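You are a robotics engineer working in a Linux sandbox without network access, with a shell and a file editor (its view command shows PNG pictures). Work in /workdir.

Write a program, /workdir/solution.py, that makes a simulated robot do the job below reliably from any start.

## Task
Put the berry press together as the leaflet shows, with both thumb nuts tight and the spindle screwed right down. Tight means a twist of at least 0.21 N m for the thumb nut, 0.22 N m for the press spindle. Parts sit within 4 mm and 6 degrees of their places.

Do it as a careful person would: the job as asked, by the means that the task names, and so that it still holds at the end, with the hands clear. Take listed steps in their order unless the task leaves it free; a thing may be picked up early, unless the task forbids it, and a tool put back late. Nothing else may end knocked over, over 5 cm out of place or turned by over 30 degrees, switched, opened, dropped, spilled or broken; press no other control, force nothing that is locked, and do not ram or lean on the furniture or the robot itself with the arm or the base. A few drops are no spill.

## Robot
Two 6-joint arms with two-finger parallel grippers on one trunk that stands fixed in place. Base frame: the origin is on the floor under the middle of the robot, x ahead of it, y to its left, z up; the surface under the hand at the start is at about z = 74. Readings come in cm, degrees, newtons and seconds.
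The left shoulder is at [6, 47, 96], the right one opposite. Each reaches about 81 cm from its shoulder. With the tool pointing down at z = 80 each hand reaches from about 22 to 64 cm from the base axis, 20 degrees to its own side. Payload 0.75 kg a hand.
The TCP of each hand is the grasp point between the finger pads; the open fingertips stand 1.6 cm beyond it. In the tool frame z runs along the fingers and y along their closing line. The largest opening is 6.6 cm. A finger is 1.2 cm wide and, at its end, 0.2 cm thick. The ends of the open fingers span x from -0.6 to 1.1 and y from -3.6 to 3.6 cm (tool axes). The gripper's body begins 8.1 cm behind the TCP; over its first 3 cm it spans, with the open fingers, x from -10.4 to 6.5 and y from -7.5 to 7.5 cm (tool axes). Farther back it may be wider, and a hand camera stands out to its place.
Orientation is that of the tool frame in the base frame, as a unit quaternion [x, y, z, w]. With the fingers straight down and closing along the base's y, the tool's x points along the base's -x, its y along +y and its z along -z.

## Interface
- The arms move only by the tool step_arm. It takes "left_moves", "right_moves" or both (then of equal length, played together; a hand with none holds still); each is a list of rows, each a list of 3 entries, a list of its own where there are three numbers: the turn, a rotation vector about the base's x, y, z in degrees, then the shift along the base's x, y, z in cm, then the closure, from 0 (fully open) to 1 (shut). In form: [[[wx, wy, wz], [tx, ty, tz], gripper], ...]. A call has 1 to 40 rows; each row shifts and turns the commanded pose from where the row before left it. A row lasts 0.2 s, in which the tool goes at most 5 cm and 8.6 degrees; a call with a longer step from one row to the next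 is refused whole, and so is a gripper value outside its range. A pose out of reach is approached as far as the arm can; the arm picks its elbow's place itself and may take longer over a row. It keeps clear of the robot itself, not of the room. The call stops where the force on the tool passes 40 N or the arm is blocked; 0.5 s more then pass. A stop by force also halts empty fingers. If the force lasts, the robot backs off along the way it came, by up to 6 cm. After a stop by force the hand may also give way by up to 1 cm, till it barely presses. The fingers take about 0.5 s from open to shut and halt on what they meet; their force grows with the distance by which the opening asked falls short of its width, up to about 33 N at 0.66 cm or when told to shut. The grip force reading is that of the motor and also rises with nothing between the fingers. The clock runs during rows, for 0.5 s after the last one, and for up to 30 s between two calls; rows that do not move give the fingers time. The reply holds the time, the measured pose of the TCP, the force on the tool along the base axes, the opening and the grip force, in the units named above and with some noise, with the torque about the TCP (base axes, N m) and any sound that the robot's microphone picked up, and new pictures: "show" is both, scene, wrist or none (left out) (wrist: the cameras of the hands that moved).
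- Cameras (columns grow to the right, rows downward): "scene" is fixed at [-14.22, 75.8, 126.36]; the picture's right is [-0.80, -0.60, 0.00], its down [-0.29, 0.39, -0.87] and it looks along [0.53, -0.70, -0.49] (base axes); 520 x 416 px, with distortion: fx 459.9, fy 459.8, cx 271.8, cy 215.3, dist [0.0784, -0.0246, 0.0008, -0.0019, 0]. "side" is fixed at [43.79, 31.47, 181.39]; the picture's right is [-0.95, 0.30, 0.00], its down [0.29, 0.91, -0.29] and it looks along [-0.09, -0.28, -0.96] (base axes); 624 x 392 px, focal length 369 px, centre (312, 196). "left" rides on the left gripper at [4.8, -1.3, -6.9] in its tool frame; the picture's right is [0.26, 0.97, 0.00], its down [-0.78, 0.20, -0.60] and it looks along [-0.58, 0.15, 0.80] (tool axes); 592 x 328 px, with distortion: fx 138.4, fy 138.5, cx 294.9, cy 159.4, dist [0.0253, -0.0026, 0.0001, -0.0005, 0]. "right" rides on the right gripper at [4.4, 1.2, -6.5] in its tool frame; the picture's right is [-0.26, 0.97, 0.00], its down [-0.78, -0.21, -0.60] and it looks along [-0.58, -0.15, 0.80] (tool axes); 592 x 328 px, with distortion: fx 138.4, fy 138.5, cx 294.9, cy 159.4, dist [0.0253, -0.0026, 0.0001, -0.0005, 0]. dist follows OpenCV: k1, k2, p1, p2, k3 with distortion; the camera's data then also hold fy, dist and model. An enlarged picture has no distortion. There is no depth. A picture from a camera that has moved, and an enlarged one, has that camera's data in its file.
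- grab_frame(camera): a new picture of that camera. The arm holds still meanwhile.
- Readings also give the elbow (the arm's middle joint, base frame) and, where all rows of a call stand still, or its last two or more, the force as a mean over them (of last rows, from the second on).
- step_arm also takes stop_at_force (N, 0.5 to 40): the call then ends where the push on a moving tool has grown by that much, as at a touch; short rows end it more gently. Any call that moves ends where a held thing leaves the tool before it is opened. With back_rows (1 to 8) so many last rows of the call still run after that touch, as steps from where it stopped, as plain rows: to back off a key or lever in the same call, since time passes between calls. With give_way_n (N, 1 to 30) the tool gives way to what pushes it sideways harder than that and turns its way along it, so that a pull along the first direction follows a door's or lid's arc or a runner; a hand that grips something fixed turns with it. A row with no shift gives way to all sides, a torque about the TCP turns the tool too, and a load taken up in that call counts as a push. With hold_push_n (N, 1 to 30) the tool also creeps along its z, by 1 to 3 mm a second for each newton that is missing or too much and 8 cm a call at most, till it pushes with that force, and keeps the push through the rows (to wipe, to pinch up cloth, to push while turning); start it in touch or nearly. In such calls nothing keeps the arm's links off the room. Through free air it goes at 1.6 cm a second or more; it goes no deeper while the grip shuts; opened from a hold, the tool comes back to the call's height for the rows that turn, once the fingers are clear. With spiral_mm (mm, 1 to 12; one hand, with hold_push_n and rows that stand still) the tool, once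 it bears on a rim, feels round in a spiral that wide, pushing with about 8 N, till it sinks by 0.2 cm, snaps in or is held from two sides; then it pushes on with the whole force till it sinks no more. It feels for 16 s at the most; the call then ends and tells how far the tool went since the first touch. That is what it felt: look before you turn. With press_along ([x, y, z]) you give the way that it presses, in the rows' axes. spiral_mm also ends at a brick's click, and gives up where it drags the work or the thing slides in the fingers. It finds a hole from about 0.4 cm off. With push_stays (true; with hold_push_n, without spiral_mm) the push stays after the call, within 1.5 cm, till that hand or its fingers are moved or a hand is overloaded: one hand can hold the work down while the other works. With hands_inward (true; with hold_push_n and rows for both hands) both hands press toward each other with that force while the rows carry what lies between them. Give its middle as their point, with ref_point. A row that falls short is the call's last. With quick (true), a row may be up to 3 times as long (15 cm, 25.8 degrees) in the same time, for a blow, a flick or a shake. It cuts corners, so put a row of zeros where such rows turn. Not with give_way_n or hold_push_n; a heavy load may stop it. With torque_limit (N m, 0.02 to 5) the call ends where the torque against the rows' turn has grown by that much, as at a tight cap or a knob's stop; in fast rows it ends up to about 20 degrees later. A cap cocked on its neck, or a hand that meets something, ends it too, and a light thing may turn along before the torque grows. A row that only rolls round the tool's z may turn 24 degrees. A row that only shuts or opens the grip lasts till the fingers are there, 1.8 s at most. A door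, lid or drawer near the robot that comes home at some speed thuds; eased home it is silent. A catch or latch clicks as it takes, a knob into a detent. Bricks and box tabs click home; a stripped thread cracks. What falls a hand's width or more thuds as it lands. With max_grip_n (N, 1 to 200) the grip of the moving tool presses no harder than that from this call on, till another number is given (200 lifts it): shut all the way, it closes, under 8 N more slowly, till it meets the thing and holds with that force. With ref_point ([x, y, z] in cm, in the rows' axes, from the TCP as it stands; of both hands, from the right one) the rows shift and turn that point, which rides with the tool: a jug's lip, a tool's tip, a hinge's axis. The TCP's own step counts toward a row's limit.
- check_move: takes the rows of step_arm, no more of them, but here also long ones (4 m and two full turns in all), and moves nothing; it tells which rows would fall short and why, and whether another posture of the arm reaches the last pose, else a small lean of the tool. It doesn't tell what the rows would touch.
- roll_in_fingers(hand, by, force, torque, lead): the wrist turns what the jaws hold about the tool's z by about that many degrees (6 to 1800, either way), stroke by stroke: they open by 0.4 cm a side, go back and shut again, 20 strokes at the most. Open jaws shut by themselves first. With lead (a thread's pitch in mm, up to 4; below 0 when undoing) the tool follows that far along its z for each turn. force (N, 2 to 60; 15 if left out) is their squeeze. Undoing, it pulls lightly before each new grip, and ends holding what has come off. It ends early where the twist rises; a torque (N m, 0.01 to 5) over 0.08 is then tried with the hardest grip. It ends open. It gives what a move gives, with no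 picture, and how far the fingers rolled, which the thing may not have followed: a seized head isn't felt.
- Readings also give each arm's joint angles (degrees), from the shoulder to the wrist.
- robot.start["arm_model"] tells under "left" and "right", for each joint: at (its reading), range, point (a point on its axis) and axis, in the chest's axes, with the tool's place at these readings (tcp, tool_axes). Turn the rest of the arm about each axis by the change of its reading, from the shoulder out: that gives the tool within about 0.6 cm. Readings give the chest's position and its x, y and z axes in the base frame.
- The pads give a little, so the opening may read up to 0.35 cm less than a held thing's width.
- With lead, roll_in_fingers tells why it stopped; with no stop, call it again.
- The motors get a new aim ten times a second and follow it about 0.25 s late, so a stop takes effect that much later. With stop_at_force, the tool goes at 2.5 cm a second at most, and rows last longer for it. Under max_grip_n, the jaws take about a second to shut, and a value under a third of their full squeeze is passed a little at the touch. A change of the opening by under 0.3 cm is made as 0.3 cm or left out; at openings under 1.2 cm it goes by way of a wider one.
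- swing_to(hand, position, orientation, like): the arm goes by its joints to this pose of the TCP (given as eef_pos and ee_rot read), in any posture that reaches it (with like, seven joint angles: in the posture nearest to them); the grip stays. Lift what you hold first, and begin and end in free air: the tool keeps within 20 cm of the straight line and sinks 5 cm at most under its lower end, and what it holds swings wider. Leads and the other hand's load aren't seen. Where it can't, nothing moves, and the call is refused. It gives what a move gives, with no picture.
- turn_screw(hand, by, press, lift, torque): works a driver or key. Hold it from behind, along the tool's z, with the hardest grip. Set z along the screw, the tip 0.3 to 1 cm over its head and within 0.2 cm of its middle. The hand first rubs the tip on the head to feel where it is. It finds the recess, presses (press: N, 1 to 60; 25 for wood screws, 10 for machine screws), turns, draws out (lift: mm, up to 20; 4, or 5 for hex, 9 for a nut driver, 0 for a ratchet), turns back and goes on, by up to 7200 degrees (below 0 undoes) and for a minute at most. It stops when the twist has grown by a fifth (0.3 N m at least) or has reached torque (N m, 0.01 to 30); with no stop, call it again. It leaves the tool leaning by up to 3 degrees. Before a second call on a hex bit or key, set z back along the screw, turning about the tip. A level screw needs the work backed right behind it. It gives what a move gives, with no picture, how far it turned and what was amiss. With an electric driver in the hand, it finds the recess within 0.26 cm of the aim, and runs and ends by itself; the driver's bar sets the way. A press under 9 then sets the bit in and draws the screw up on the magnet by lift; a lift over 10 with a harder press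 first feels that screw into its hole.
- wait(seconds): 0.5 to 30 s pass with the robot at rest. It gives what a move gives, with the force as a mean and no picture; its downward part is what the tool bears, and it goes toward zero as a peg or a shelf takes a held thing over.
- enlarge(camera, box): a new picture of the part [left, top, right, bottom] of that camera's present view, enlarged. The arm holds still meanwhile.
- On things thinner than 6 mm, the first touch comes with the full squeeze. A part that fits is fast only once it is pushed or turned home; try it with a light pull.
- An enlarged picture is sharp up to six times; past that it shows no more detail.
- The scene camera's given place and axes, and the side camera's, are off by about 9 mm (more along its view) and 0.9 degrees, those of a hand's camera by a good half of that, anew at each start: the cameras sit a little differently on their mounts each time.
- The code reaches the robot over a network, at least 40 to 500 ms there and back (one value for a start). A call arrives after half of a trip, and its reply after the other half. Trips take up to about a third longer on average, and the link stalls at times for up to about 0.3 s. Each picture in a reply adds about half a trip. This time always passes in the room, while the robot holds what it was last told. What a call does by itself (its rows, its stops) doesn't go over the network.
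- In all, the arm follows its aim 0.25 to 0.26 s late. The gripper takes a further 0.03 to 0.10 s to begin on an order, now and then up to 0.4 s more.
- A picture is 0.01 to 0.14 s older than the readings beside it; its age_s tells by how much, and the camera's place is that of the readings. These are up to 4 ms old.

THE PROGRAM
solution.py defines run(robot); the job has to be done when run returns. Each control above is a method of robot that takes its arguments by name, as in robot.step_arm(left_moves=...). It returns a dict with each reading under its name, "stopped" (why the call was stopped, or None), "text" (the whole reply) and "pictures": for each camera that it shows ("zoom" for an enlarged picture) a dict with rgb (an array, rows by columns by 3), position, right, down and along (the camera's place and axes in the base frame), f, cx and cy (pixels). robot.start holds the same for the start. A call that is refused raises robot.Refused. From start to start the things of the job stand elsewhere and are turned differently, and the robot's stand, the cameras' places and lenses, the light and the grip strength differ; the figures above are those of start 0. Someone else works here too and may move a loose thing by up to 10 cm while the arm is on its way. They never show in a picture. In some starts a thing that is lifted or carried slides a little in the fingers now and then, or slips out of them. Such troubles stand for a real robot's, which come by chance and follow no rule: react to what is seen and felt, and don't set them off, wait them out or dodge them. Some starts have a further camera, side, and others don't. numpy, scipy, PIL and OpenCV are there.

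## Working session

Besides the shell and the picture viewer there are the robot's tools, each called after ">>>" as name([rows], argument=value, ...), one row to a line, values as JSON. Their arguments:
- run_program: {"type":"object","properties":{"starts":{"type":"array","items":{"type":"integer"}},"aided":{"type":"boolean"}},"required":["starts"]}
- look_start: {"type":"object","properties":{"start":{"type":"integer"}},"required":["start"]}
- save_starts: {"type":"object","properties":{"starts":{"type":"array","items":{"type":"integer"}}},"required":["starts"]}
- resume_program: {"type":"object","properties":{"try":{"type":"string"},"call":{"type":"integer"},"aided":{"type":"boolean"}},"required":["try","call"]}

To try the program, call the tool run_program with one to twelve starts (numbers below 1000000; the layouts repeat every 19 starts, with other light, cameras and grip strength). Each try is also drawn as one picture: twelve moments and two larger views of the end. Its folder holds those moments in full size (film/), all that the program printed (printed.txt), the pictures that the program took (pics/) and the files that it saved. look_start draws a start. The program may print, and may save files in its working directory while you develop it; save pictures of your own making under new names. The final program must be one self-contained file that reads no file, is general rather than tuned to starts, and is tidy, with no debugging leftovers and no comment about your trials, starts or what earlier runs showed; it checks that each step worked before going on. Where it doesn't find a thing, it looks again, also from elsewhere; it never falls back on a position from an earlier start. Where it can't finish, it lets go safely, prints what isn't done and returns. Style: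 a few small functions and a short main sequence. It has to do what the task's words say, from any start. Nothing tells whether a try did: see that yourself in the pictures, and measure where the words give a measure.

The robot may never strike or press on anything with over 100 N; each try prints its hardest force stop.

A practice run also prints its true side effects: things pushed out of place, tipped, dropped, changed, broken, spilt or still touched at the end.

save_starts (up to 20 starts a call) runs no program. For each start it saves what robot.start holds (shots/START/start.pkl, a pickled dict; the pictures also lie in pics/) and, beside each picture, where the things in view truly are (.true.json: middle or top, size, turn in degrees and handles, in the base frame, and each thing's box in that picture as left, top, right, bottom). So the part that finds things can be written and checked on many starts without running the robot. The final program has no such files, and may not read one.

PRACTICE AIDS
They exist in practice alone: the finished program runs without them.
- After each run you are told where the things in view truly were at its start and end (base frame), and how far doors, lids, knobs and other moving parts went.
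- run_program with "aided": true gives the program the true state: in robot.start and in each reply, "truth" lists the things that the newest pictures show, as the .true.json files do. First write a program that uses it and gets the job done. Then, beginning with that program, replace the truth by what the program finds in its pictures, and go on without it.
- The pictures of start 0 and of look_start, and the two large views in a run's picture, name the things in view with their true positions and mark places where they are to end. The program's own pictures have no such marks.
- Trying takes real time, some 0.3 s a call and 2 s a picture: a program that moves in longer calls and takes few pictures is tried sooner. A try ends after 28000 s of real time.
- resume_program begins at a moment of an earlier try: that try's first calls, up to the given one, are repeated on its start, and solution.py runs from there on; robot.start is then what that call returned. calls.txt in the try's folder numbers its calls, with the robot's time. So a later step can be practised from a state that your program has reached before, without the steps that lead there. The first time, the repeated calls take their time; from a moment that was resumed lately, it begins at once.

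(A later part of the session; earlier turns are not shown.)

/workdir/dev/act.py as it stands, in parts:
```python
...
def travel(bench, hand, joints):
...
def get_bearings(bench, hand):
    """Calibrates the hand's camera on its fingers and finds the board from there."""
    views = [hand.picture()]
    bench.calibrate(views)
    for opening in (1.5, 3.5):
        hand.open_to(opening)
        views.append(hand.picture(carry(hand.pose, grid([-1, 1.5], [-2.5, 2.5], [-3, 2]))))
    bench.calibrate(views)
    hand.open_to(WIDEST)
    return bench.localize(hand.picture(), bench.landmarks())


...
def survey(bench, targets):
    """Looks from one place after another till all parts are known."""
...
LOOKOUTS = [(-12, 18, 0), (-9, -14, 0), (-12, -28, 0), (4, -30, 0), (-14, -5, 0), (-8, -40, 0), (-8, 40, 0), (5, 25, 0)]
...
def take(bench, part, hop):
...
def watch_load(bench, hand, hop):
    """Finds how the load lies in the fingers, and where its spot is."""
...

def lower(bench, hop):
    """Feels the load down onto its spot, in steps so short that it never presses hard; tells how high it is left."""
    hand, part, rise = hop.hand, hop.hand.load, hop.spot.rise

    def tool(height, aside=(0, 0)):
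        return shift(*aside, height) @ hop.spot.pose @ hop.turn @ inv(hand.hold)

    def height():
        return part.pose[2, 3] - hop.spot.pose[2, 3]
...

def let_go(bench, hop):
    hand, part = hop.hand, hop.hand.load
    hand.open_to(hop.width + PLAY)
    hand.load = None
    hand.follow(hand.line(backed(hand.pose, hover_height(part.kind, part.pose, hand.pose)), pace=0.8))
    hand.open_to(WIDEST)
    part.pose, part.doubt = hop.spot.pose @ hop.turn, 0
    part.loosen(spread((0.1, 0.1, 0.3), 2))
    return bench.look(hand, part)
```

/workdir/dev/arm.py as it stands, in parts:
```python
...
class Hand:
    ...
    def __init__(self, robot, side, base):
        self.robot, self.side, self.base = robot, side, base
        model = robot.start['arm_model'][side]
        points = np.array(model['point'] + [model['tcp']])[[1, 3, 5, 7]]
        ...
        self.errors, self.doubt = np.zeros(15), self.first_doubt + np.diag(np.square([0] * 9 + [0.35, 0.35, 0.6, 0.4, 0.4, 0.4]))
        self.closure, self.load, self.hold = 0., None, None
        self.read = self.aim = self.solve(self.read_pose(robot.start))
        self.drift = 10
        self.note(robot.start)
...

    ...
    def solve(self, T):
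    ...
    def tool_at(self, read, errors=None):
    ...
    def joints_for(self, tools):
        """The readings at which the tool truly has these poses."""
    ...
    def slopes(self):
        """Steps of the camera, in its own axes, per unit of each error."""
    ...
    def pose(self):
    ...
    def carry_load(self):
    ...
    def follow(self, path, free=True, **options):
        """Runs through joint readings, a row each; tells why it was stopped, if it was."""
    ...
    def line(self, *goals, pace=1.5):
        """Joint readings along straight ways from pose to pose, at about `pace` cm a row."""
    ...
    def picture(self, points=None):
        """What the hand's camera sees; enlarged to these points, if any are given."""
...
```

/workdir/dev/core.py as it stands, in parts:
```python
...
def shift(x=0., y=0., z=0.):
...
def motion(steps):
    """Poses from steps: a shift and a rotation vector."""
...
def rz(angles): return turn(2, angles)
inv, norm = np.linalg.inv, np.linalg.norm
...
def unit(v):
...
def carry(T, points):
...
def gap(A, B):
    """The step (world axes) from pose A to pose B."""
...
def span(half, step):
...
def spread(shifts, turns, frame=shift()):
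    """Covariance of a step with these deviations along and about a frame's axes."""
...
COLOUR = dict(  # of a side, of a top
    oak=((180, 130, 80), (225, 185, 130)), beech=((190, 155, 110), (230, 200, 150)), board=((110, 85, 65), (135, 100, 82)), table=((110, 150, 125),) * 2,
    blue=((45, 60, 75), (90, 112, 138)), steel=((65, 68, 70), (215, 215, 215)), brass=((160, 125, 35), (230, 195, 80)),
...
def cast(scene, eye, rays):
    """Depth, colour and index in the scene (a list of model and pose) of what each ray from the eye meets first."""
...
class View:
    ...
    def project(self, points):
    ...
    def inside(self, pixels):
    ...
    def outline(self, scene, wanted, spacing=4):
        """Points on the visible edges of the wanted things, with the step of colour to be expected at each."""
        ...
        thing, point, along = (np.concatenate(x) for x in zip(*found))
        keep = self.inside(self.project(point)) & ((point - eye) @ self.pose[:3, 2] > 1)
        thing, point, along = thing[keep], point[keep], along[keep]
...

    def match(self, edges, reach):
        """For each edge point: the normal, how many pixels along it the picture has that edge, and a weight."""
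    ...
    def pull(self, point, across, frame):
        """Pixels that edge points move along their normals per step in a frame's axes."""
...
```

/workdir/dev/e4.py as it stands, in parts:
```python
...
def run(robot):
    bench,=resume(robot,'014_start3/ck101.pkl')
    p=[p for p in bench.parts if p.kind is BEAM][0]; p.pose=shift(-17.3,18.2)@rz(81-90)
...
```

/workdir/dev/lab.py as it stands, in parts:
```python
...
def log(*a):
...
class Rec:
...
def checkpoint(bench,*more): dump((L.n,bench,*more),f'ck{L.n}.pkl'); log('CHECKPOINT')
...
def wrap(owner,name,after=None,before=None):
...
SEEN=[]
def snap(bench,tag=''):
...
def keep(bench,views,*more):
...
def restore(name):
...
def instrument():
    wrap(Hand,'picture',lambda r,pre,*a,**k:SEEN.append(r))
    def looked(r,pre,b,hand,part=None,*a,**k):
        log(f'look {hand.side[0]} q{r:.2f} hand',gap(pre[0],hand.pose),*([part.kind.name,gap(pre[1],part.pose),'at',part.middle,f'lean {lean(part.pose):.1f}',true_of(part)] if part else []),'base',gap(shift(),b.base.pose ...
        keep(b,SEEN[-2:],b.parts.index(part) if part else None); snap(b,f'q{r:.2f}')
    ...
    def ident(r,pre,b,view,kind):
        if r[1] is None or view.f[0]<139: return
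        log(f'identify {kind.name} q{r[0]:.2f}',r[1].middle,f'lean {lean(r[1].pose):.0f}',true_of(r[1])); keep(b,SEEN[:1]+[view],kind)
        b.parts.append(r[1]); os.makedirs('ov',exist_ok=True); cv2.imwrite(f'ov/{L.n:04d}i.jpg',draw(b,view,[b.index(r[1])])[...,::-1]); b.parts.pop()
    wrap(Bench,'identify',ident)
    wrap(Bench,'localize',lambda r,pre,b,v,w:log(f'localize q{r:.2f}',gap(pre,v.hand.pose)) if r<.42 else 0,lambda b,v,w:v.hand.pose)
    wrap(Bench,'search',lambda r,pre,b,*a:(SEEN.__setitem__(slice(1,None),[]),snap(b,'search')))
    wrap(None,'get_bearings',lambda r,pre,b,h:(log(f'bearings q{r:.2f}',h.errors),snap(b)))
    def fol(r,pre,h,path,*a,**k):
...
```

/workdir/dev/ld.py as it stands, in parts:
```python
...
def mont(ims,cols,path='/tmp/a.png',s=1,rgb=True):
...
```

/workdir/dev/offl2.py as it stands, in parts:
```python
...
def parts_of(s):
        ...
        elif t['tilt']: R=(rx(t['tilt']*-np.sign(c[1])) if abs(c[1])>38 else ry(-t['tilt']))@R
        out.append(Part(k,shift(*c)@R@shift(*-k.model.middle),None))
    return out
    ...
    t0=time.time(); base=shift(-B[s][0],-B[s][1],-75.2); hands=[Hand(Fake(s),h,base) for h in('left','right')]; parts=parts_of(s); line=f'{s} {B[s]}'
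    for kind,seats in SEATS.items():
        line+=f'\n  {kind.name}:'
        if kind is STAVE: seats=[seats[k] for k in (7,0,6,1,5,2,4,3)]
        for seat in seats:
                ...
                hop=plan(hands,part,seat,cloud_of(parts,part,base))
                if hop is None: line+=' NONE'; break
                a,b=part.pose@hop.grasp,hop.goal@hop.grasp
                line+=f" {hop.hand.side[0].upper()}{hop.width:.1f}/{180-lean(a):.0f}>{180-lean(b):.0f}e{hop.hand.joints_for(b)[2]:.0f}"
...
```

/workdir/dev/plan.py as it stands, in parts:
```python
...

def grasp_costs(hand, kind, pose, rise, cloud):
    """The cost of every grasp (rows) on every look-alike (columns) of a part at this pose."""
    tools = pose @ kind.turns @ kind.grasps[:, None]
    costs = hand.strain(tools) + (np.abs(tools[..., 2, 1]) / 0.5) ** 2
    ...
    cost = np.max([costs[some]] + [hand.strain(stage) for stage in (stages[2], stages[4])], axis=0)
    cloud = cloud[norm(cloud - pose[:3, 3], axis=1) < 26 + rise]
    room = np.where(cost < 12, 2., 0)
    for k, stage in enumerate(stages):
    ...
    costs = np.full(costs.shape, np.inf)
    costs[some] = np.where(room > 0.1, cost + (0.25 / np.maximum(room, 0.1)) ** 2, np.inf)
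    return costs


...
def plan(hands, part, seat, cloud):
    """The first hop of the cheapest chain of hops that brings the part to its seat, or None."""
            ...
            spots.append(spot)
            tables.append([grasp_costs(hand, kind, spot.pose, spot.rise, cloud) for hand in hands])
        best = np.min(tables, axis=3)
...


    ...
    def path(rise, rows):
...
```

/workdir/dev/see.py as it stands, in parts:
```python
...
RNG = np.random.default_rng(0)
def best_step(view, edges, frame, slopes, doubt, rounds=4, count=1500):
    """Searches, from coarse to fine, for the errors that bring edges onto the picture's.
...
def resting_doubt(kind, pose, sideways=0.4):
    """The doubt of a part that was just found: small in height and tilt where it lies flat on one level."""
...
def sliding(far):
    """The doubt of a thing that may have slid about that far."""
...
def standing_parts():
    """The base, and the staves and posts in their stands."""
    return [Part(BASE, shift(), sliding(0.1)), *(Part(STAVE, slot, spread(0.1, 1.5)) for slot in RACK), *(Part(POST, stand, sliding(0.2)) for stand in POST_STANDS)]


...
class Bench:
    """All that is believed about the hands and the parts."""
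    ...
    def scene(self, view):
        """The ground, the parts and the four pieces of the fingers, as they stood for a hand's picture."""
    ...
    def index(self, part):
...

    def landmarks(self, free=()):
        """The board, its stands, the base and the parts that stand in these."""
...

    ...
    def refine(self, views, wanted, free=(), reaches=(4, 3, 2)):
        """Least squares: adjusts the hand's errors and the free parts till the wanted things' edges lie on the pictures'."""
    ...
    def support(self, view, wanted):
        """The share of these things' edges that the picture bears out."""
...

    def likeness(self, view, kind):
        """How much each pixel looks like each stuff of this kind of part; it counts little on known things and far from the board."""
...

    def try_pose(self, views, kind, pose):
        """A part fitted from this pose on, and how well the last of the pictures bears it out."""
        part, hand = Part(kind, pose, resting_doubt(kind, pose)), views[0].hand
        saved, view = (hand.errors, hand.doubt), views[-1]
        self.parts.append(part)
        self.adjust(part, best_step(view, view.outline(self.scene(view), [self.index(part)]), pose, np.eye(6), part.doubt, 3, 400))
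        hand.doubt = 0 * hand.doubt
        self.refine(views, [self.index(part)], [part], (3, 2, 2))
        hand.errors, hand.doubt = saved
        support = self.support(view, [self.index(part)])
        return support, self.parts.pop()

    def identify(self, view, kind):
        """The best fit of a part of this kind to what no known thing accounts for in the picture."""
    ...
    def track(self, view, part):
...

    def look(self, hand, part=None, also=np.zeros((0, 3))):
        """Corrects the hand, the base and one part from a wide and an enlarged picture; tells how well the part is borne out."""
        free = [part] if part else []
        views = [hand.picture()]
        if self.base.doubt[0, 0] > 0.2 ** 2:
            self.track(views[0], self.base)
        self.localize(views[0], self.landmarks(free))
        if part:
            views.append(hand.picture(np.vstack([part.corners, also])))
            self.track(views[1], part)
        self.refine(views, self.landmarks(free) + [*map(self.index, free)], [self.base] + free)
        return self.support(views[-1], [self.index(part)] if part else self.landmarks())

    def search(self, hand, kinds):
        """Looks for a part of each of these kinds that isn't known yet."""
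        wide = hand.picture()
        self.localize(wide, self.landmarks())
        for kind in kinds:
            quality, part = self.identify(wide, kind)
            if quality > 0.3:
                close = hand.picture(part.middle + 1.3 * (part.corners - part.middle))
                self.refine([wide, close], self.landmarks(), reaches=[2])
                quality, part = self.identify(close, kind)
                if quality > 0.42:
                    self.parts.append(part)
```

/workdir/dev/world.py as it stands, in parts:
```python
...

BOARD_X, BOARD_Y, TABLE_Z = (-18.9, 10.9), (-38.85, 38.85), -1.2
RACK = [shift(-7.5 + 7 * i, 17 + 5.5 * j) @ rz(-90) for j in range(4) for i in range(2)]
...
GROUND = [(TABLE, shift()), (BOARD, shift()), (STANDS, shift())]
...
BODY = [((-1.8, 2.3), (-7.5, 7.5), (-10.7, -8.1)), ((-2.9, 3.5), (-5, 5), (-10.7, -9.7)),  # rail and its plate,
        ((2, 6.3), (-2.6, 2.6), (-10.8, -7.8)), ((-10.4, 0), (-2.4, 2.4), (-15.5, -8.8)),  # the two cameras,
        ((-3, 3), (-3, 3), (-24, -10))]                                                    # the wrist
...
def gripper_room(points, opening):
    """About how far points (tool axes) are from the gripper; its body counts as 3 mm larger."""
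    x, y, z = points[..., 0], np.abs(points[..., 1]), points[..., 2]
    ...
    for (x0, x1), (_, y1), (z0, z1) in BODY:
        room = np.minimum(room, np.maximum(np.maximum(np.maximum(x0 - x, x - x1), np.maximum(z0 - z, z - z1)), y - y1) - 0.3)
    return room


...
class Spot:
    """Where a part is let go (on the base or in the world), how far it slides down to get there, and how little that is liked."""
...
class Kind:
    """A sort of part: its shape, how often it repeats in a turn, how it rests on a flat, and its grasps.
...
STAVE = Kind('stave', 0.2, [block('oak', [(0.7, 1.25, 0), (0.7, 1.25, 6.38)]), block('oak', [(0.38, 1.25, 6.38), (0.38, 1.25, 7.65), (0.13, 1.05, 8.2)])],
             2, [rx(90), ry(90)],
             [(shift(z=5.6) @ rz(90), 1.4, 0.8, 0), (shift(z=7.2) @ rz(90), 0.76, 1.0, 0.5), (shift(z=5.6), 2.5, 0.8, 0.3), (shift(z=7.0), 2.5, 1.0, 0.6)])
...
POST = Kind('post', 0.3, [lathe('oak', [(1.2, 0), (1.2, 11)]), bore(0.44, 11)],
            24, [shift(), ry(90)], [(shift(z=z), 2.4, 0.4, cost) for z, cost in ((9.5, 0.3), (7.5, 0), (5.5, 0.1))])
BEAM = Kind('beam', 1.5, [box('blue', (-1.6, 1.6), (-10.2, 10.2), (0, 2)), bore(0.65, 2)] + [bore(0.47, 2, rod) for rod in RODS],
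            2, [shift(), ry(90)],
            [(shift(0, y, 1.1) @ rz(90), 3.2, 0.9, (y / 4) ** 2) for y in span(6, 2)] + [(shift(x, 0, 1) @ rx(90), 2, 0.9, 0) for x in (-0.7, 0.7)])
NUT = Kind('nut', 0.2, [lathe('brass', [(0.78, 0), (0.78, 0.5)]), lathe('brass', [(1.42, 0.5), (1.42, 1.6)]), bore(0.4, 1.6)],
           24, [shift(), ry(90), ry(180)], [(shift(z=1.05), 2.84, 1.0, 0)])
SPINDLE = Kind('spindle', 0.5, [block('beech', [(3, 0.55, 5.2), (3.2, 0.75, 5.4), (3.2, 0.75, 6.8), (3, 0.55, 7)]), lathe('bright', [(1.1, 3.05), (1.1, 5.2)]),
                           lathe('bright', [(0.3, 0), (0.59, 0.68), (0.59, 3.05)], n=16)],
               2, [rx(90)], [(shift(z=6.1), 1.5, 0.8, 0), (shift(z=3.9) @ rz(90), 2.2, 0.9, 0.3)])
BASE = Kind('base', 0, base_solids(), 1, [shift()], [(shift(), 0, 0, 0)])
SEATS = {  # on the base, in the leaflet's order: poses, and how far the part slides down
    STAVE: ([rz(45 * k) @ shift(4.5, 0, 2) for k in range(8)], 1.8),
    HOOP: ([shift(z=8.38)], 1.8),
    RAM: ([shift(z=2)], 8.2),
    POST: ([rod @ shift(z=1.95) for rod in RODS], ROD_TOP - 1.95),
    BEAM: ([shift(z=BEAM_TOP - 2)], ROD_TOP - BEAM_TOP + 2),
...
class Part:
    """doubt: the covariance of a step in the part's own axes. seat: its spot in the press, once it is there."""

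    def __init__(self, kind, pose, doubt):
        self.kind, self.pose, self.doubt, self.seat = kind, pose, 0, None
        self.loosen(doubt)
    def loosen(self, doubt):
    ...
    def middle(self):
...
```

View /tmp/a.png

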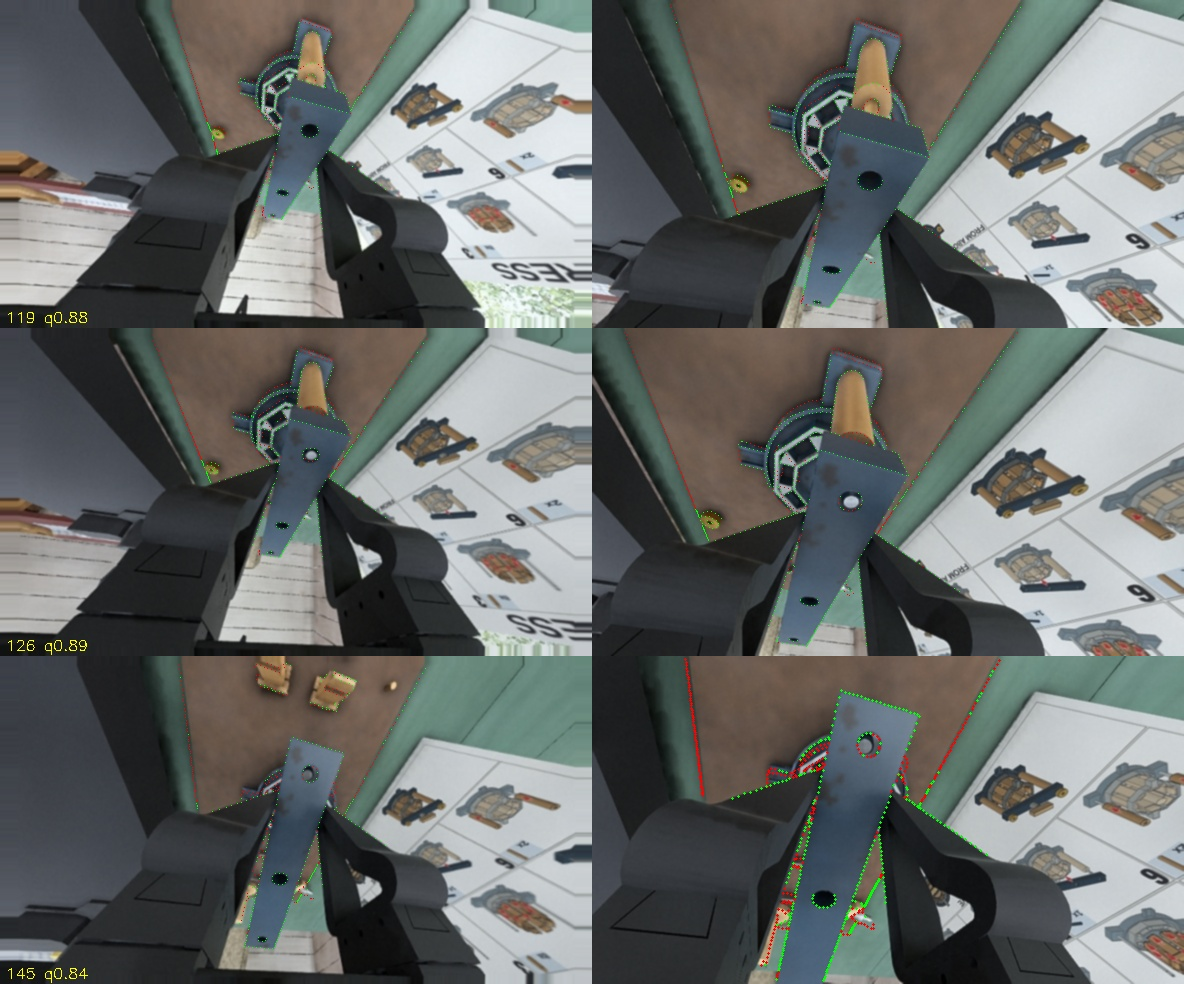

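```bash
cd /workdir/dev; grep -E '^\[(104|108|114|119) ' ../runs/015_start3/log.txt | cut -c1-120; cat > o10.py <<'P'
from lab import *
for name in ('015_start3/st/0108','015_start3/st/0114','015_start3/st/0119','014_start16/st/0108','014_start1/st/0263'):
  if not os.path.exists(f'/workdir/runs/{name}.pkl'): continue
  b,views,k=restore(f'/workdir/runs/{name}.pkl'); h=views[0].hand; p0=h.pose
  print(name,h.errors,np.sqrt(np.diag(h.doubt)))
  J=np.array([gap(h.pose,h.tool_at(h.read,h.errors+.01*e))/.01 for e in np.eye(15)]).T; print(' tool sd',np.sqrt(np.diag(J@h.doubt@J.T)))
  e0=h.errors.copy()
  for W in ([3],[1,2],b.landmarks()):
    h.errors=e0.copy(); h.doubt=h.first_doubt/4; b.refine(views,W,reaches=(4,3,2,2)); print('  ',W[:3],gap(p0,h.pose),round(b.support(views[0],W),2),round(b.support(views[1],W),2))
P
python o10.py
```

```text
[104 192s] look l q0.91 hand [ 0.02  0.15  0.04  0.   -0.04 -0.13] beam [-0.02 -0.03 -0.03 -0.07  0.27  0.23] at [-17.32
[108 198s] look l q0.76 hand [ 0.01 -0.05 -0.    0.03  0.15 -0.08] beam [-0.01  0.02  0.03  0.15  0.04  0.04] at [-17.33
[114 210s] look l q0.90 hand [-0.01 -0.16 -0.5  -0.04  0.4  -0.15] beam [-0.01 -0.1  -0.68  1.48  0.39  0.12] at [ 0.26 
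[119 216s] look l q0.88 hand [ 0.01 -0.08  0.1   0.07 -0.02 -0.15] beam [ 0.02 -0.1   0.17 -0.76 -0.16 -0.1 ] at [ 0.04 
015_start3/st/0108 [ 0.26 -0.24  0.34 -0.65 -2.05  0.74 -0.94  0.86 -0.04 -0.08 -0.15 -1.19  0.21 -0.4  -0.33] [0.22 0.34 0.35 0.13 0.18 0.25 0.15 0.15 0.12 0.02 0.01 0.02 0.06 0.1  0.06]
 tool sd [0.01 0.01 0.02 0.07 0.07 0.1 ]
   [3] [-0.29  0.2  -0.23  0.36  0.82  0.57] 0.38 0.0
   [1, 2] [-0.01  0.01 -0.01 -0.04 -0.05 -0.02] 0.73 0.68
   [1, 2, 3] [-0.    0.   -0.    0.01 -0.01 -0.01] 0.62 0.66
015_start3/st/0114 [ 0.29  0.34  0.23 -1.04 -2.42  0.81 -0.97  0.93 -0.02 -0.08 -0.15 -1.19  0.19 -0.39 -0.33] [0.17 0.27 0.32 0.08 0.17 0.18 0.15 0.12 0.16 0.02 0.01 0.02 0.06 0.1  0.06]
 tool sd [0.02 0.02 0.03 0.08 0.08 0.11]
   [3] [-0.02  0.15  0.43 -0.04 -0.27 -0.4 ] 0.6 0.65
   [1, 2] [ 0.02 -0.16 -0.2  -0.38 -0.01 -0.3 ] 0.4 0.42
   [1, 2, 3] [0.04 0.05 0.18 0.11 0.19 0.17] 0.45 0.51
015_start3/st/0119 [ 0.28  0.35  0.23 -1.   -2.37  0.86 -0.94  0.92  0.   -0.09 -0.15 -1.19  0.19 -0.39 -0.34] [0.17 0.28 0.32 0.08 0.18 0.18 0.15 0.12 0.16 0.02 0.01 0.02 0.06 0.1  0.06]
 tool sd [0.02 0.02 0.03 0.08 0.07 0.11]
   [3] [-0.05  0.11  0.41  0.03 -0.3  -0.31] 0.63 0.66
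   [1, 2] [ 0.   -0.3  -0.19 -0.31 -0.07 -0.2 ] 0.37 0.42
   [1, 2, 3] [-0.    0.    0.04  0.03  0.01 -0.1 ] 0.49 0.51
014_start16/st/0108 [ 0.41 -1.57  3.23  0.42 -0.66 -1.09 -0.53  0.45  0.13  0.21  0.1   0.19 -0.56  0.36  0.22] [0.21 0.59 0.65 0.16 0.22 0.25 0.22 0.21 0.25 0.02 0.01 0.01 0.08 0.11 0.05]
 tool sd [0.02 0.02 0.03 0.08 0.07 0.11]
   [3] [ 0.01 -0.01  0.09  0.15  0.14  0.14] 0.67 0.75
   [1, 2] [-0.06  0.33 -0.31 -0.45  0.01  0.1 ] 0.76 0.72
   [1, 2, 3] [ 0.02 -0.01  0.02  0.05  0.09  0.05] 0.69 0.71
014_start1/st/0263 [-0.5  -1.68  2.47  6.12 -2.5   3.87  1.28 -1.4  -0.11 -0.04 -0.01 -0.4  -0.05 -0.3   0.3 ] [0.24 0.37 0.43 0.09 0.26 0.26 0.24 0.13 0.23 0.02 0.01 0.02 0.08 0.12 0.05]
 tool sd [0.02 0.02 0.02 0.09 0.09 0.1 ]
   [3] [ 0.03  0.34  0.16  0.37  0.58 -2.09] 0.74 0.73
   [1, 2] [-0.22 -0.28  0.11  0.27  0.44 -0.54] 0.7 0.7
   [1, 2, 3] [-0.06  0.05 -0.07 -0.02 -0.4  -0.14] 0.49 0.46
```

```bash
cd /workdir/dev; cat > o11.py <<'P'
from lab import *
import glob
from ld import mont
ims=[]
for run in ('014_start1','014_start3','014_start16','010_start14','010_start7'):
  for name in sorted(glob.glob(f'/workdir/runs/{run}/st/*.pkl'))[:14]:
    try: b,views,k=restore(name); b.base
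    except Exception as e: continue
    v=views[0]; h=v.hand
    W=b.landmarks()[1:]; h.doubt=h.first_doubt/4; e=v.outline(b.scene(v),W)
    if len(e.point)<250: continue
    b.refine([v],W,reaches=(3,2,2)); out=[]
    for nm,pts,n in (('near',[(-18.9,y,0) for y in np.arange(-36,36,.5)],(-1,0,0)),('far',[(10.9,y,0) for y in np.arange(-36,36,.5)],(1,0,0)),('left',[(x,38.85,0) for x in np.arange(-17,9,.5)],(0,1,0)),('right',[(x,-38.85,0) for x in np.arange(-17,9,.5)],(0,-1,0))):
        pts=np.array(pts); eye=v.pose[:3,3]; d=norm(pts-eye,axis=1)
        ok=v.inside(v.project(pts))&(d<38)&((pts-eye)@v.pose[:3,2]>8)&(cast(b.scene(v),eye,unit(pts-.3*np.array(n)-eye))[2]==1)&(v.project(pts)[:,1]<150)
        if ok.sum()<12: continue
        P=pts[ok][:,None]+np.arange(-2.5,2.51,.02)[:,None]*n
        c=cv2.remap(v.rgb,v.project(P).astype(np.float32),None,cv2.INTER_LINEAR); c=np.median(c,0)
        im=np.tile(c,(18,1,1)).astype(np.uint8); im[:6,125]=255; im=cv2.resize(im,None,fx=1.5,fy=1,interpolation=0); cv2.putText(im,f'{nm} {eye.round()}',(2,13),0,.35,(255,255,0)); ims.append((nm,im))
ims.sort(key=lambda t:t[0]); print(len(ims)); mont([i for _,i in ims],3)
P
python o11.py
```

```text
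29
```

View /tmp/a.png

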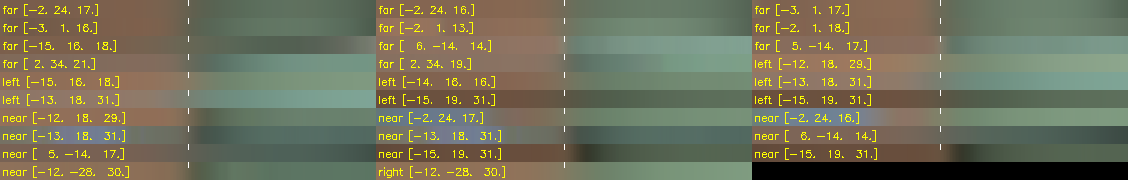

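```bash
cd /workdir && python - <<'P'
s=open('dev/core.py').read()
s=s.replace("table=((110, 150, 125),) * 2","table=((88, 112, 94),) * 2")
s=s.replace("((point - eye) @ self.pose[:3, 2] > 1)","((point - eye) @ self.pose[:3, 2] > 3.5)")
open('dev/core.py','w').write(s)

s=open('dev/world.py').read()
s=s.replace("(-18.9, 10.9), (-38.85, 38.85)","(-19, 11), (-39, 39)")
s=s.replace("((2, 6.3), (-2.6, 2.6), (-10.8, -7.8))","((2.5, 6.3), (-2.6, 2.6), (-10.8, -6.6))")
s=s.replace("its body counts as 3 mm larger","its body counts as 5 mm larger").replace("y - y1) - 0.3)","y - y1) - 0.5)")
s=s.replace("Kind('beam', 1.5,","Kind('beam', 4.6,").replace("(y / 4) ** 2) for y in span(6, 2)]","(y / 2.5) ** 2) for y in span(4, 2)]")
s=s.replace("self.kind, self.pose, self.doubt, self.seat = kind, pose, 0, None","self.kind, self.pose, self.doubt, self.stray, self.seat = kind, pose, 0, np.zeros(6), None")
s=s.replace("axes. seat: its spot in the press, once it is there.","axes. stray: the step by which a running fit has moved it.\n\n    seat: its spot in the press, once it is there.")
open('dev/world.py','w').write(s)

s=open('dev/arm.py').read()
s=s.replace("self.closure, self.load, self.hold = 0., None, None","self.stray, self.closure, self.load, self.hold = np.zeros(15), 0., None, None")
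open('dev/arm.py','w').write(s)

s=open('dev/see.py').read()
s=s.replace("Part(STAVE, slot, spread(0.1, 1.5))","Part(STAVE, slot, spread((0.04, 0.04, 0.01), 0.7))")
a=s.index('    def landmarks'); b=s.index('    def likeness')
s=s[:a]+'''    def landmarks(self, *without):
        """The board, its stands and the parts that lie still."""
        return [1, 2] + [self.index(part) for part in self.parts if part not in (*without, *(hand.load for hand in self.hands))]

    def riders(self, part):
        """A part with what is seated on it."""
        return [other for other in self.parts if other is part or other.seat and other.seat.on is part]

    def fingertips(self):
        return len(GROUND) + len(self.parts) + np.arange(2)

    def adjust(self, thing, step):
        thing.stray = thing.stray + step
        if thing in self.hands:
            thing.errors = thing.errors + step
        else:
            move = thing.pose @ motion(step) @ inv(thing.pose)
            for part in self.riders(thing):
                part.pose = move @ part.pose
        for hand in self.hands:
            if hand.load is thing:
                hand.hold = hand.hold @ motion(step)
            hand.carry_load()

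    def equations(self, view, wanted, things, reach):
        """For each edge point: how it moves with the things' steps, how far it is off (both in units of its noise), and a weight."""
        hand, edges = view.hand, view.outline(self.scene(view), wanted)
        if not len(edges.point):
            return np.zeros((0, sum(len(thing.stray) for thing in things) + 2))
        across, miss, weight = view.match(edges, round(reach * max(1, view.f[0] / 300)))
        columns = []
        for thing in things:
            if thing is hand:
                columns.append(-view.pull(edges.point, across, view.pose) @ hand.slopes())
                columns[-1][np.isin(edges.thing, [*self.fingertips(), hand.load and self.index(hand.load)]), :9] = 0
            else:
                columns.append(np.isin(edges.thing, [*map(self.index, self.riders(thing))])[:, None] * view.pull(edges.point, across, thing.pose))
        noise = np.hypot(0.35, 0.025 * view.f[0] / norm(edges.point - view.pose[:3, 3], axis=1))
        found, expected = np.bincount(edges.thing, weight)[edges.thing], np.bincount(edges.thing)[edges.thing]
        return np.c_[np.c_[np.hstack(columns), miss] / noise[:, None], weight / (1 + found / 40) * np.clip(5 * found / expected - 0.5, 0, 1)]

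    def refine(self, views, wanted, things, reaches=(4, 3, 2)):
        """Least squares: adjusts the things till the wanted edges lie on the pictures'. Returns the doubts that remain."""
        prior = inv(block_diag(*(thing.doubt + 1e-8 * np.eye(len(thing.stray)) for thing in things)))
        ends = np.cumsum([len(thing.stray) for thing in things])
        blocks = [slice(end - len(thing.stray), end) for thing, end in zip(things, ends)]
        for reach in reaches:
            rows = np.vstack([self.equations(view, wanted, things, reach) for view in views])
            J, miss, step = rows[:, :-2], rows[:, -2], np.zeros(len(prior))
            for width in (reach, 2, 1.5, 1.5):
                weight = rows[:, -1] / (1 + ((miss - J @ step) / (1.5 * width)) ** 2) ** 2
                certainty = prior + J.T * weight @ J
                step = np.linalg.solve(certainty, J.T * weight @ miss - prior @ np.concatenate([thing.stray for thing in things]))
            for thing, block in zip(things, blocks):
                self.adjust(thing, step[block])
        doubt = inv(certainty)
        return [doubt[block, block] for block in blocks]

    def settle(self, views, wanted, things, reaches=(4, 3, 2)):
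        """Refines, and takes the outcome as what is believed from now on."""
        for thing, doubt in zip(things, self.refine(views, wanted, things, reaches)):
            thing.doubt, thing.stray = doubt, 0 * thing.stray

    def support(self, view, wanted):
        """The share of these things' edges that the picture bears out."""
        edges = view.outline(self.scene(view), wanted, 3)
        if not len(edges.point):
            return 0.
        _, miss, weight = view.match(edges, 4)
        tolerance = np.hypot(0.7, 0.06 * view.f[0] / norm(edges.point - view.pose[:3, 3], axis=1))
        return float(np.minimum(2 * weight, 1) @ np.exp(-0.5 * (miss / tolerance) ** 2) / (len(miss) + 8))

    def calibrate(self, views):
        """Finds how the camera sits on its hand, from the outlines of the fingers."""
        hand, view = views[0].hand, views[0]
        edges = view.outline(self.scene(view), self.fingertips(), 3)
        self.adjust(hand, np.r_[np.zeros(9), best_step(view, edges, view.pose, -np.eye(6), hand.doubt[9:, 9:])])
        self.settle(views, self.fingertips(), [hand], (4, 3, 2, 2))
        return min(self.support(view, self.fingertips()) for view in views)

    def localize(self, view, wanted):
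        """Finds where the hand truly is, from the landmarks in a wide picture; casts wider while they aren't borne out."""
        hand, tried = view.hand, []
        doubt = hand.doubt
        for attempt in range(8):
            hand.doubt = doubt + hand.first_doubt * (attempt / 6) ** 2
            edges = view.outline(self.scene(view), wanted)
            effort = (3, 600) if np.trace(hand.doubt) < 15 else (6, 3000)
            self.adjust(hand, best_step(view, edges, view.pose, -hand.slopes(), hand.doubt, *effort))
            self.refine([view], wanted, [hand])
            support = self.support(view, wanted)
            tried.append((support - min(hand.stray @ np.linalg.solve(doubt, hand.stray) / 300, 0.15), support, hand.stray, hand.doubt))
            self.adjust(hand, -hand.stray)
            if tried[-1][0] > 0.4 or attempt and len(edges.point) < 100:
                break
        _, support, step, hand.doubt = max(tried, key=lambda t: t[0])
        self.adjust(hand, step)
        return support

'''+s[b:]
s=s.replace('''        part, hand = Part(kind, pose, resting_doubt(kind, pose)), views[0].hand
        saved, view = (hand.errors, hand.doubt), views[-1]
        self.parts.append(part)
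        self.adjust(part, best_step(view, view.outline(self.scene(view), [self.index(part)]), pose, np.eye(6), part.doubt, 3, 400))
        hand.doubt = 0 * hand.doubt
        self.refine(views, [self.index(part)], [part], (3, 2, 2))
        hand.errors, hand.doubt = saved
        support = self.support(view, [self.index(part)])
        return support, self.parts.pop()
''','''        part = Part(kind, pose, resting_doubt(kind, pose))
        self.parts.append(part)
        self.track(views[-1], part)
        self.refine(views, [self.index(part)], [part], (3, 2, 2))
        part.stray = np.zeros(6)
        return self.support(views[-1], [self.index(part)]), self.parts.pop()
''')
a=s.index('    def look')
s=s[:a]+'''    def look(self, hand, part=None, also=np.zeros((0, 3))):
        """Corrects the hand and the parts from a wide picture and an enlarged one of a part; tells how well that part is borne out."""
        views = [hand.picture()]
        if self.base.doubt[0, 0] > 0.2 ** 2:
            self.track(views[0], self.base)
        self.bearing = self.localize(views[0], self.landmarks(part))
        if part:
            views.append(hand.picture(np.vstack([part.corners, also])))
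            self.track(views[1], part)
        for other in self.parts:
            other.loosen(sliding(0.01))
        self.settle(views, self.landmarks(part) + ([self.index(part)] if part else []), [hand, *self.parts])
        return self.support(views[-1], [self.index(part)]) if part else views[0]

    def search(self, hand, kinds):
        """Looks for a part of each of these kinds that isn't known yet."""
        wide = self.look(hand)
        for kind in kinds:
            quality, part = self.identify(wide, kind)
            if quality > 0.3:
                close = hand.picture(part.middle + 1.3 * (part.corners - part.middle))
                quality, part = self.identify(close, kind)
                if quality > 0.42:
                    self.parts.append(part)
'''
open('dev/see.py','w').write(s)

s=open('dev/plan.py').read()
s=s.replace('''def grasp_costs(hand, kind, pose, rise, cloud):
    """The cost of every grasp (rows) on every look-alike (columns) of a part at this pose."""
''','''def in_sight(hand, tools, points):
    """The share of these points that the hand's camera has in the band between its fingers and the picture's top."""
    x, y, z = np.moveaxis(carry(inv(tools), points) - hand.mount[:3, 3], -1, 0)
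    return ((x > -0.45 * z) & (x < 0.24 * z) & (np.abs(y) < 1.5 * z)).mean(-1)


def grasp_costs(hand, kind, spot, cloud):
    """The cost of every grasp (rows) on every look-alike (columns) of a part on this spot."""
    pose, rise = spot.pose, spot.rise
''')
s=s.replace('''    cloud = cloud[norm(cloud - pose[:3, 3], axis=1) < 26 + rise]
''','''    if spot.on:
        cost += 3 * np.maximum(1 - in_sight(hand, stages[4], carry(spot.on.pose, BASE.samples)) / 0.35, 0) ** 2
    cloud = cloud[norm(cloud - pose[:3, 3], axis=1) < 26 + rise]
''')
s=s.replace("grasp_costs(hand, kind, spot.pose, spot.rise, cloud)","grasp_costs(hand, kind, spot, cloud)").replace("(0.25 / np.maximum(room, 0.1))","(0.3 / np.maximum(room, 0.1))")
open('dev/plan.py','w').write(s)

s=open('dev/act.py').read()
s=s.replace('''    return bench.localize(hand.picture(), bench.landmarks())
''','''    bench.look(hand)
    return bench.bearing
''')
a=s.index('def lower'); b=s.index('def let_go')
s=s[:a]+'''def height_over(part, spot):
    """How far the highest edge of a part's foot is over its spot."""
    foot = part.kind.model.corners * [0.85, 0.85, 0] * (not part.kind.round)
    return (carry(part.pose, foot)[:, 2] - carry(spot.pose, foot)[:, 2]).max()


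def sink(hand, depth, step):
    """Goes straight down in steps, so short that it never presses hard, till it is there or the load is held up."""
    top = hand.pose
    while (before := top[2, 3] - hand.pose[2, 3]) < depth - 0.1:
        wanted = min(step, max(depth - before, 0.5))
        hand.follow(hand.line(shift(z=-before - wanted) @ top, pace=0.5), free=False)
        if top[2, 3] - hand.pose[2, 3] - before < 0.35 * wanted:
            break


def engage(bench, hop):
    """Brings the load's foot into the mouth of its spot; where it lands on the rim, lifts it and aims anew."""
    hand, part, spot = hop.hand, hop.hand.load, hop.spot

    def tool(height, aside=(0, 0)):
        return shift(*aside, spot.rise + height) @ spot.pose @ hop.turn @ inv(hand.hold)

    travel(bench, hand, hand.joints_for(tool(5)))
    watch_load(bench, hand, hop)
    for attempt in range(8):
        hand.move(tool(1.2), 0.3)
        watch_load(bench, hand, hop)
        aside = RNG.standard_normal(2) * 0.03 * min(attempt, 4)
        hand.follow(hand.line(tool(0.6, aside), tool(-0.45, aside), pace=0.4), free=False)
        sink(hand, min(height_over(part, spot) - spot.rise + 1.1, 1), 0.6)
        bench.base.loosen(sliding(0.1))
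        watch_load(bench, hand, hop)
        if height_over(part, spot) < max(spot.rise - 0.65, 0.3) or part.kind in (NUT, SPINDLE):
            return True
        hand.follow(hand.line(shift(z=1.5) @ hand.pose, pace=0.5), free=False)
    return False


def lower(bench, hop):
    hand, part = hop.hand, hop.hand.load
    if not engage(bench, hop):
        return False
    sink(hand, height_over(part, hop.spot) + 0.2, np.clip(hop.spot.rise / 5, 0.8, 2))
    bench.base.loosen(sliding(0.15))
    return height_over(part, hop.spot) < 0.5


'''+s[b:]
open('dev/act.py','w').write(s)
s=open('dev/lab.py').read()
s=s.replace("        log(f'look {hand.side[0]} q{r:.2f} hand'","        if not part: r=0\n        log(f'look {hand.side[0]} b{b.bearing:.2f} q{r:.2f} hand'").replace("if r<.42 else 0,lambda b,v,w","if r<.4 else 0,lambda b,v,w")
s=s.replace("    wrap(Bench,'search',lambda r,pre,b,*a:(SEEN.__setitem__(slice(1,None),[]),snap(b,'search')))\n","").replace("keep(b,SEEN[:1]+[view],kind)","keep(b,[view],kind)")
open('dev/lab.py','w').write(s)
s=open('dev/offl2.py').read()
s=s.replace("out=[]","out=[Part(BASE,shift(),0)]").replace("@shift(*-k.model.middle),None)","@shift(*-k.model.middle),0)").replace("FIXED","STANDS")
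s=s.replace("    for kind,seats in SEATS.items():\n","    for kind,(seats,rise) in SEATS.items():\n        seats=[Spot(T,rise,on=parts[0]) for T in seats]\n")
s=s.replace("seats=[seats[k] for k in (7,0,6,1,5,2,4,3)]","seats.sort(key=lambda t:-min(norm(t.pose[:3,3]-carry(base,h.shoulder)) for h in hands))")
s=s.replace("hop.goal","(hop.spot.pose@hop.turn)").replace("line+=' NONE'","line+=f' NONE{seat.pose[:2,3].round()}'")
open('dev/offl2.py','w').write(s)
P
cat > dev/e4.py <<'P'
def place(bench,kind,k,keep=False):
    seat=bench.seats[kind][k]
    part=min((p for p in bench.parts if p.kind is kind and not p.seat),key=lambda p:norm(p.middle))
    for n in range(3):
        hop=plan(bench.hands,part,seat,bench.cloud(part))
        if hop is None: raise SystemExit
        if not take(bench,part,hop): print('take failed'); raise SystemExit
        if keep and hop.spot is seat: checkpoint(bench,hop); return
        ok=lower(bench,hop); log('LOWERED',ok)
        if not ok: raise SystemExit
        let_go(bench,hop)
        if hop.spot is seat: break
    part.seat=seat; checkpoint(bench)
@guarded
def run(robot):
    bench=Bench(Rec(robot))
    for hand in bench.hands: get_bearings(bench,hand)
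    survey(bench,LOOKOUTS); checkpoint(bench)
    p=[p for p in bench.parts if p.kind is BEAM][0]; p.pose=shift(*p.middle[:2])@rz(np.degrees(np.arctan2(p.pose[1,0],p.pose[0,0]))); p.loosen(spread(.3,1))
    for kind,k in (POST,1),(POST,0),(BEAM,0): place(bench,kind,k)
    place(bench,NUT,1,True)
P
./build.sh core.py world.py arm.py plan.py see.py act.py lab.py e4.py && python solution.py; cd dev; python offl2.py 3 16
```

```text
3 (40, -8)  stave: NONE[3. 3.] | L1.4/30>30e44 | NONE[4. 0.] | L1.4/0>0e79 R1.4/30>30e91 | L1.4/0>0e91 R2.5/60>60e50 | L1.4/15>15e34 | L1.4/0>0e79 R1.4/30>30e92 | NONE[-3. -3.] |  hoop: R1.4/0>0e73 |  ram: R2.4/0>0e58 |  post: L2.4/22>22e67 | L2.4/0>0e49 R2.4/0>0e79 |  beam: L3.2/8>8e95 R3.2/0>0e55 |  nut: R2.8/15>15e47 | R2.8/15>15e64 |  spindle: NONE[0. 0.] | 14s
16 (45, -13)  stave: R1.4/30>30e33 | R1.4/22>22e65 | L1.4/0>0e55 R1.4/30>30e74 | R2.5/60>60e35 | L1.4/0>0e55 R1.4/22>22e86 | L1.4/0>0e55 R1.4/38>38e98 | L1.4/0>0e55 R1.4/22>22e87 | L1.4/0>0e55 R1.4/15>15e76 |  hoop: R1.4/0>0e75 |  ram: R2.4/0>0e58 |  post: L2.4/30>30e50 | L2.4/22>22e54 R2.4/0>0e76 |  beam: R3.2/15>15e71 |  nut: R2.8/15>15e50 | R2.8/0>0e70 |  spindle: NONE[0. 0.] | 11s
```

>>> run_program(starts=[3,16], aided=true)

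```text
start 3: the program ran to its end; ended at 181 s after 107 calls; force stops 0; side effects: press post1 is still touched; picture: runs/016_start3/film.png
truly, at the start (base frame, cm): oak stave middle [32.5, 9.0, 79.3], turned -90.0 degrees; oak stave middle [32.5, 14.5, 79.3], turned -90.0 degrees; oak stave middle [32.5, 20.0, 79.3], turned -90.0 degrees; oak stave middle [32.5, 25.5, 79.3], turned -90.0 degrees; oak stave middle [39.5, 9.0, 79.3], turned -90.0 degrees; oak stave middle [39.5, 14.5, 79.3], turned -90.0 degrees; oak stave middle [39.5, 20.0, 79.3], turned -90.0 degrees; oak stave middle [39.5, 25.5, 79.3], turned -90.0 degrees; basket hoop middle [35.5, -28.5, 76.0], turned -90.0 degrees; press ram middle [32.4, -40.2, 79.9], turned 7.0 degrees; press beam middle [22.7, 10.2, 76.2], turned 81.0 degrees; hollow post middle [47.5, 12.0, 80.7], turned -90.0 degrees; hollow post middle [47.5, 20.0, 80.7], turned -90.0 degrees; thumb nut middle [23.6, -21.7, 76.0], turned 96.0 degrees; thumb nut middle [22.3, -40.4, 76.0], turned -139.0 degrees; press spindle middle [50.2, -36.7, 76.3], turned -113.0 degrees
truly, at the end (base frame, cm): oak stave middle [32.5, 9.0, 79.3], turned -90.0 degrees; oak stave middle [32.5, 14.5, 79.3], turned -90.0 degrees; oak stave middle [32.5, 20.0, 79.3], turned -90.0 degrees; oak stave middle [32.5, 25.5, 79.3], turned -90.0 degrees; oak stave middle [39.5, 9.0, 79.3], turned -90.0 degrees; oak stave middle [39.5, 14.5, 79.3], turned -90.0 degrees; oak stave middle [39.5, 20.0, 79.3], turned -90.0 degrees; oak stave middle [39.5, 25.5, 79.3], turned -90.0 degrees; basket hoop middle [35.5, -28.5, 76.0], turned -90.0 degrees; press ram middle [32.4, -40.2, 79.9], turned 7.0 degrees; press beam middle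 [22.7, 10.2, 76.2], turned 81.0 degrees; hollow post middle [39.7, -16.6, 98.7], turned -24.0 degrees; hollow post middle [47.5, 20.0, 80.7], turned -90.0 degrees; thumb nut middle [23.6, -21.7, 76.0], turned 96.0 degrees; thumb nut middle [22.3, -40.4, 76.0], turned -139.0 degrees; press spindle middle [50.1, -36.8, 76.3], turned -113.0 degrees

start 16: the program ran to its end; ended at 220 s after 106 calls; force stops 0; side effects: none; picture: runs/016_start16/film.png
truly, at the start (base frame, cm): oak stave middle [37.5, 4.0, 79.3], turned -90.0 degrees; oak stave middle [37.5, 9.5, 79.3], turned -90.0 degrees; oak stave middle [37.5, 15.0, 79.3], turned -90.0 degrees; oak stave middle [37.5, 20.5, 79.3], turned -90.0 degrees; oak stave middle [44.5, 4.0, 79.3], turned -90.0 degrees; oak stave middle [44.5, 9.5, 79.3], turned -90.0 degrees; oak stave middle [44.5, 15.0, 79.3], turned -90.0 degrees; oak stave middle [44.5, 20.5, 79.3], turned -90.0 degrees; basket hoop middle [40.5, -33.5, 76.0], turned -90.0 degrees; press ram middle [41.0, -46.0, 79.9], turned -90.0 degrees; press beam middle [31.7, 10.3, 76.2], turned -90.0 degrees; hollow post middle [52.5, 7.0, 80.7], turned -90.0 degrees; hollow post middle [52.5, 15.0, 80.7], turned -90.0 degrees; thumb nut middle [28.0, -31.7, 76.0], turned -74.0 degrees; thumb nut middle [29.2, -41.5, 76.0], turned 101.0 degrees; press spindle middle [58.2, -43.4, 75.4], turned 153.0 degrees
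truly, at the end (base frame, cm): oak stave middle [37.5, 4.0, 79.3], turned -90.0 degrees; oak stave middle [37.5, 9.5, 79.3], turned -90.0 degrees; oak stave middle [37.5, 15.0, 79.3], turned -90.0 degrees; oak stave middle [37.5, 20.5, 79.3], turned -90.0 degrees; oak stave middle [44.5, 4.0, 79.3], turned -90.0 degrees; oak stave middle [44.5, 9.5, 79.3], turned -90.0 degrees; oak stave middle [44.5, 15.0, 79.3], turned -90.0 degrees; oak stave middle [44.5, 20.5, 79.3], turned -90.0 degrees; basket hoop middle [40.5, -33.5, 76.0], turned -90.0 degrees; press ram middle [41.0, -46.0, 79.9], turned -90.0 degrees; press beam middle [31.7, 10.3, 76.2], turned -90.0 degrees; hollow post middle [45.0, -21.5, 82.7], turned 4.0 degrees; hollow post middle [44.9, -4.4, 82.7], turned -38.0 degrees; thumb nut middle [28.0, -31.7, 76.0], turned -74.0 degrees; thumb nut middle [29.2, -41.5, 76.0], turned 101.0 degrees; press spindle middle [58.2, -43.4, 75.4], turned 153.0 degrees
```

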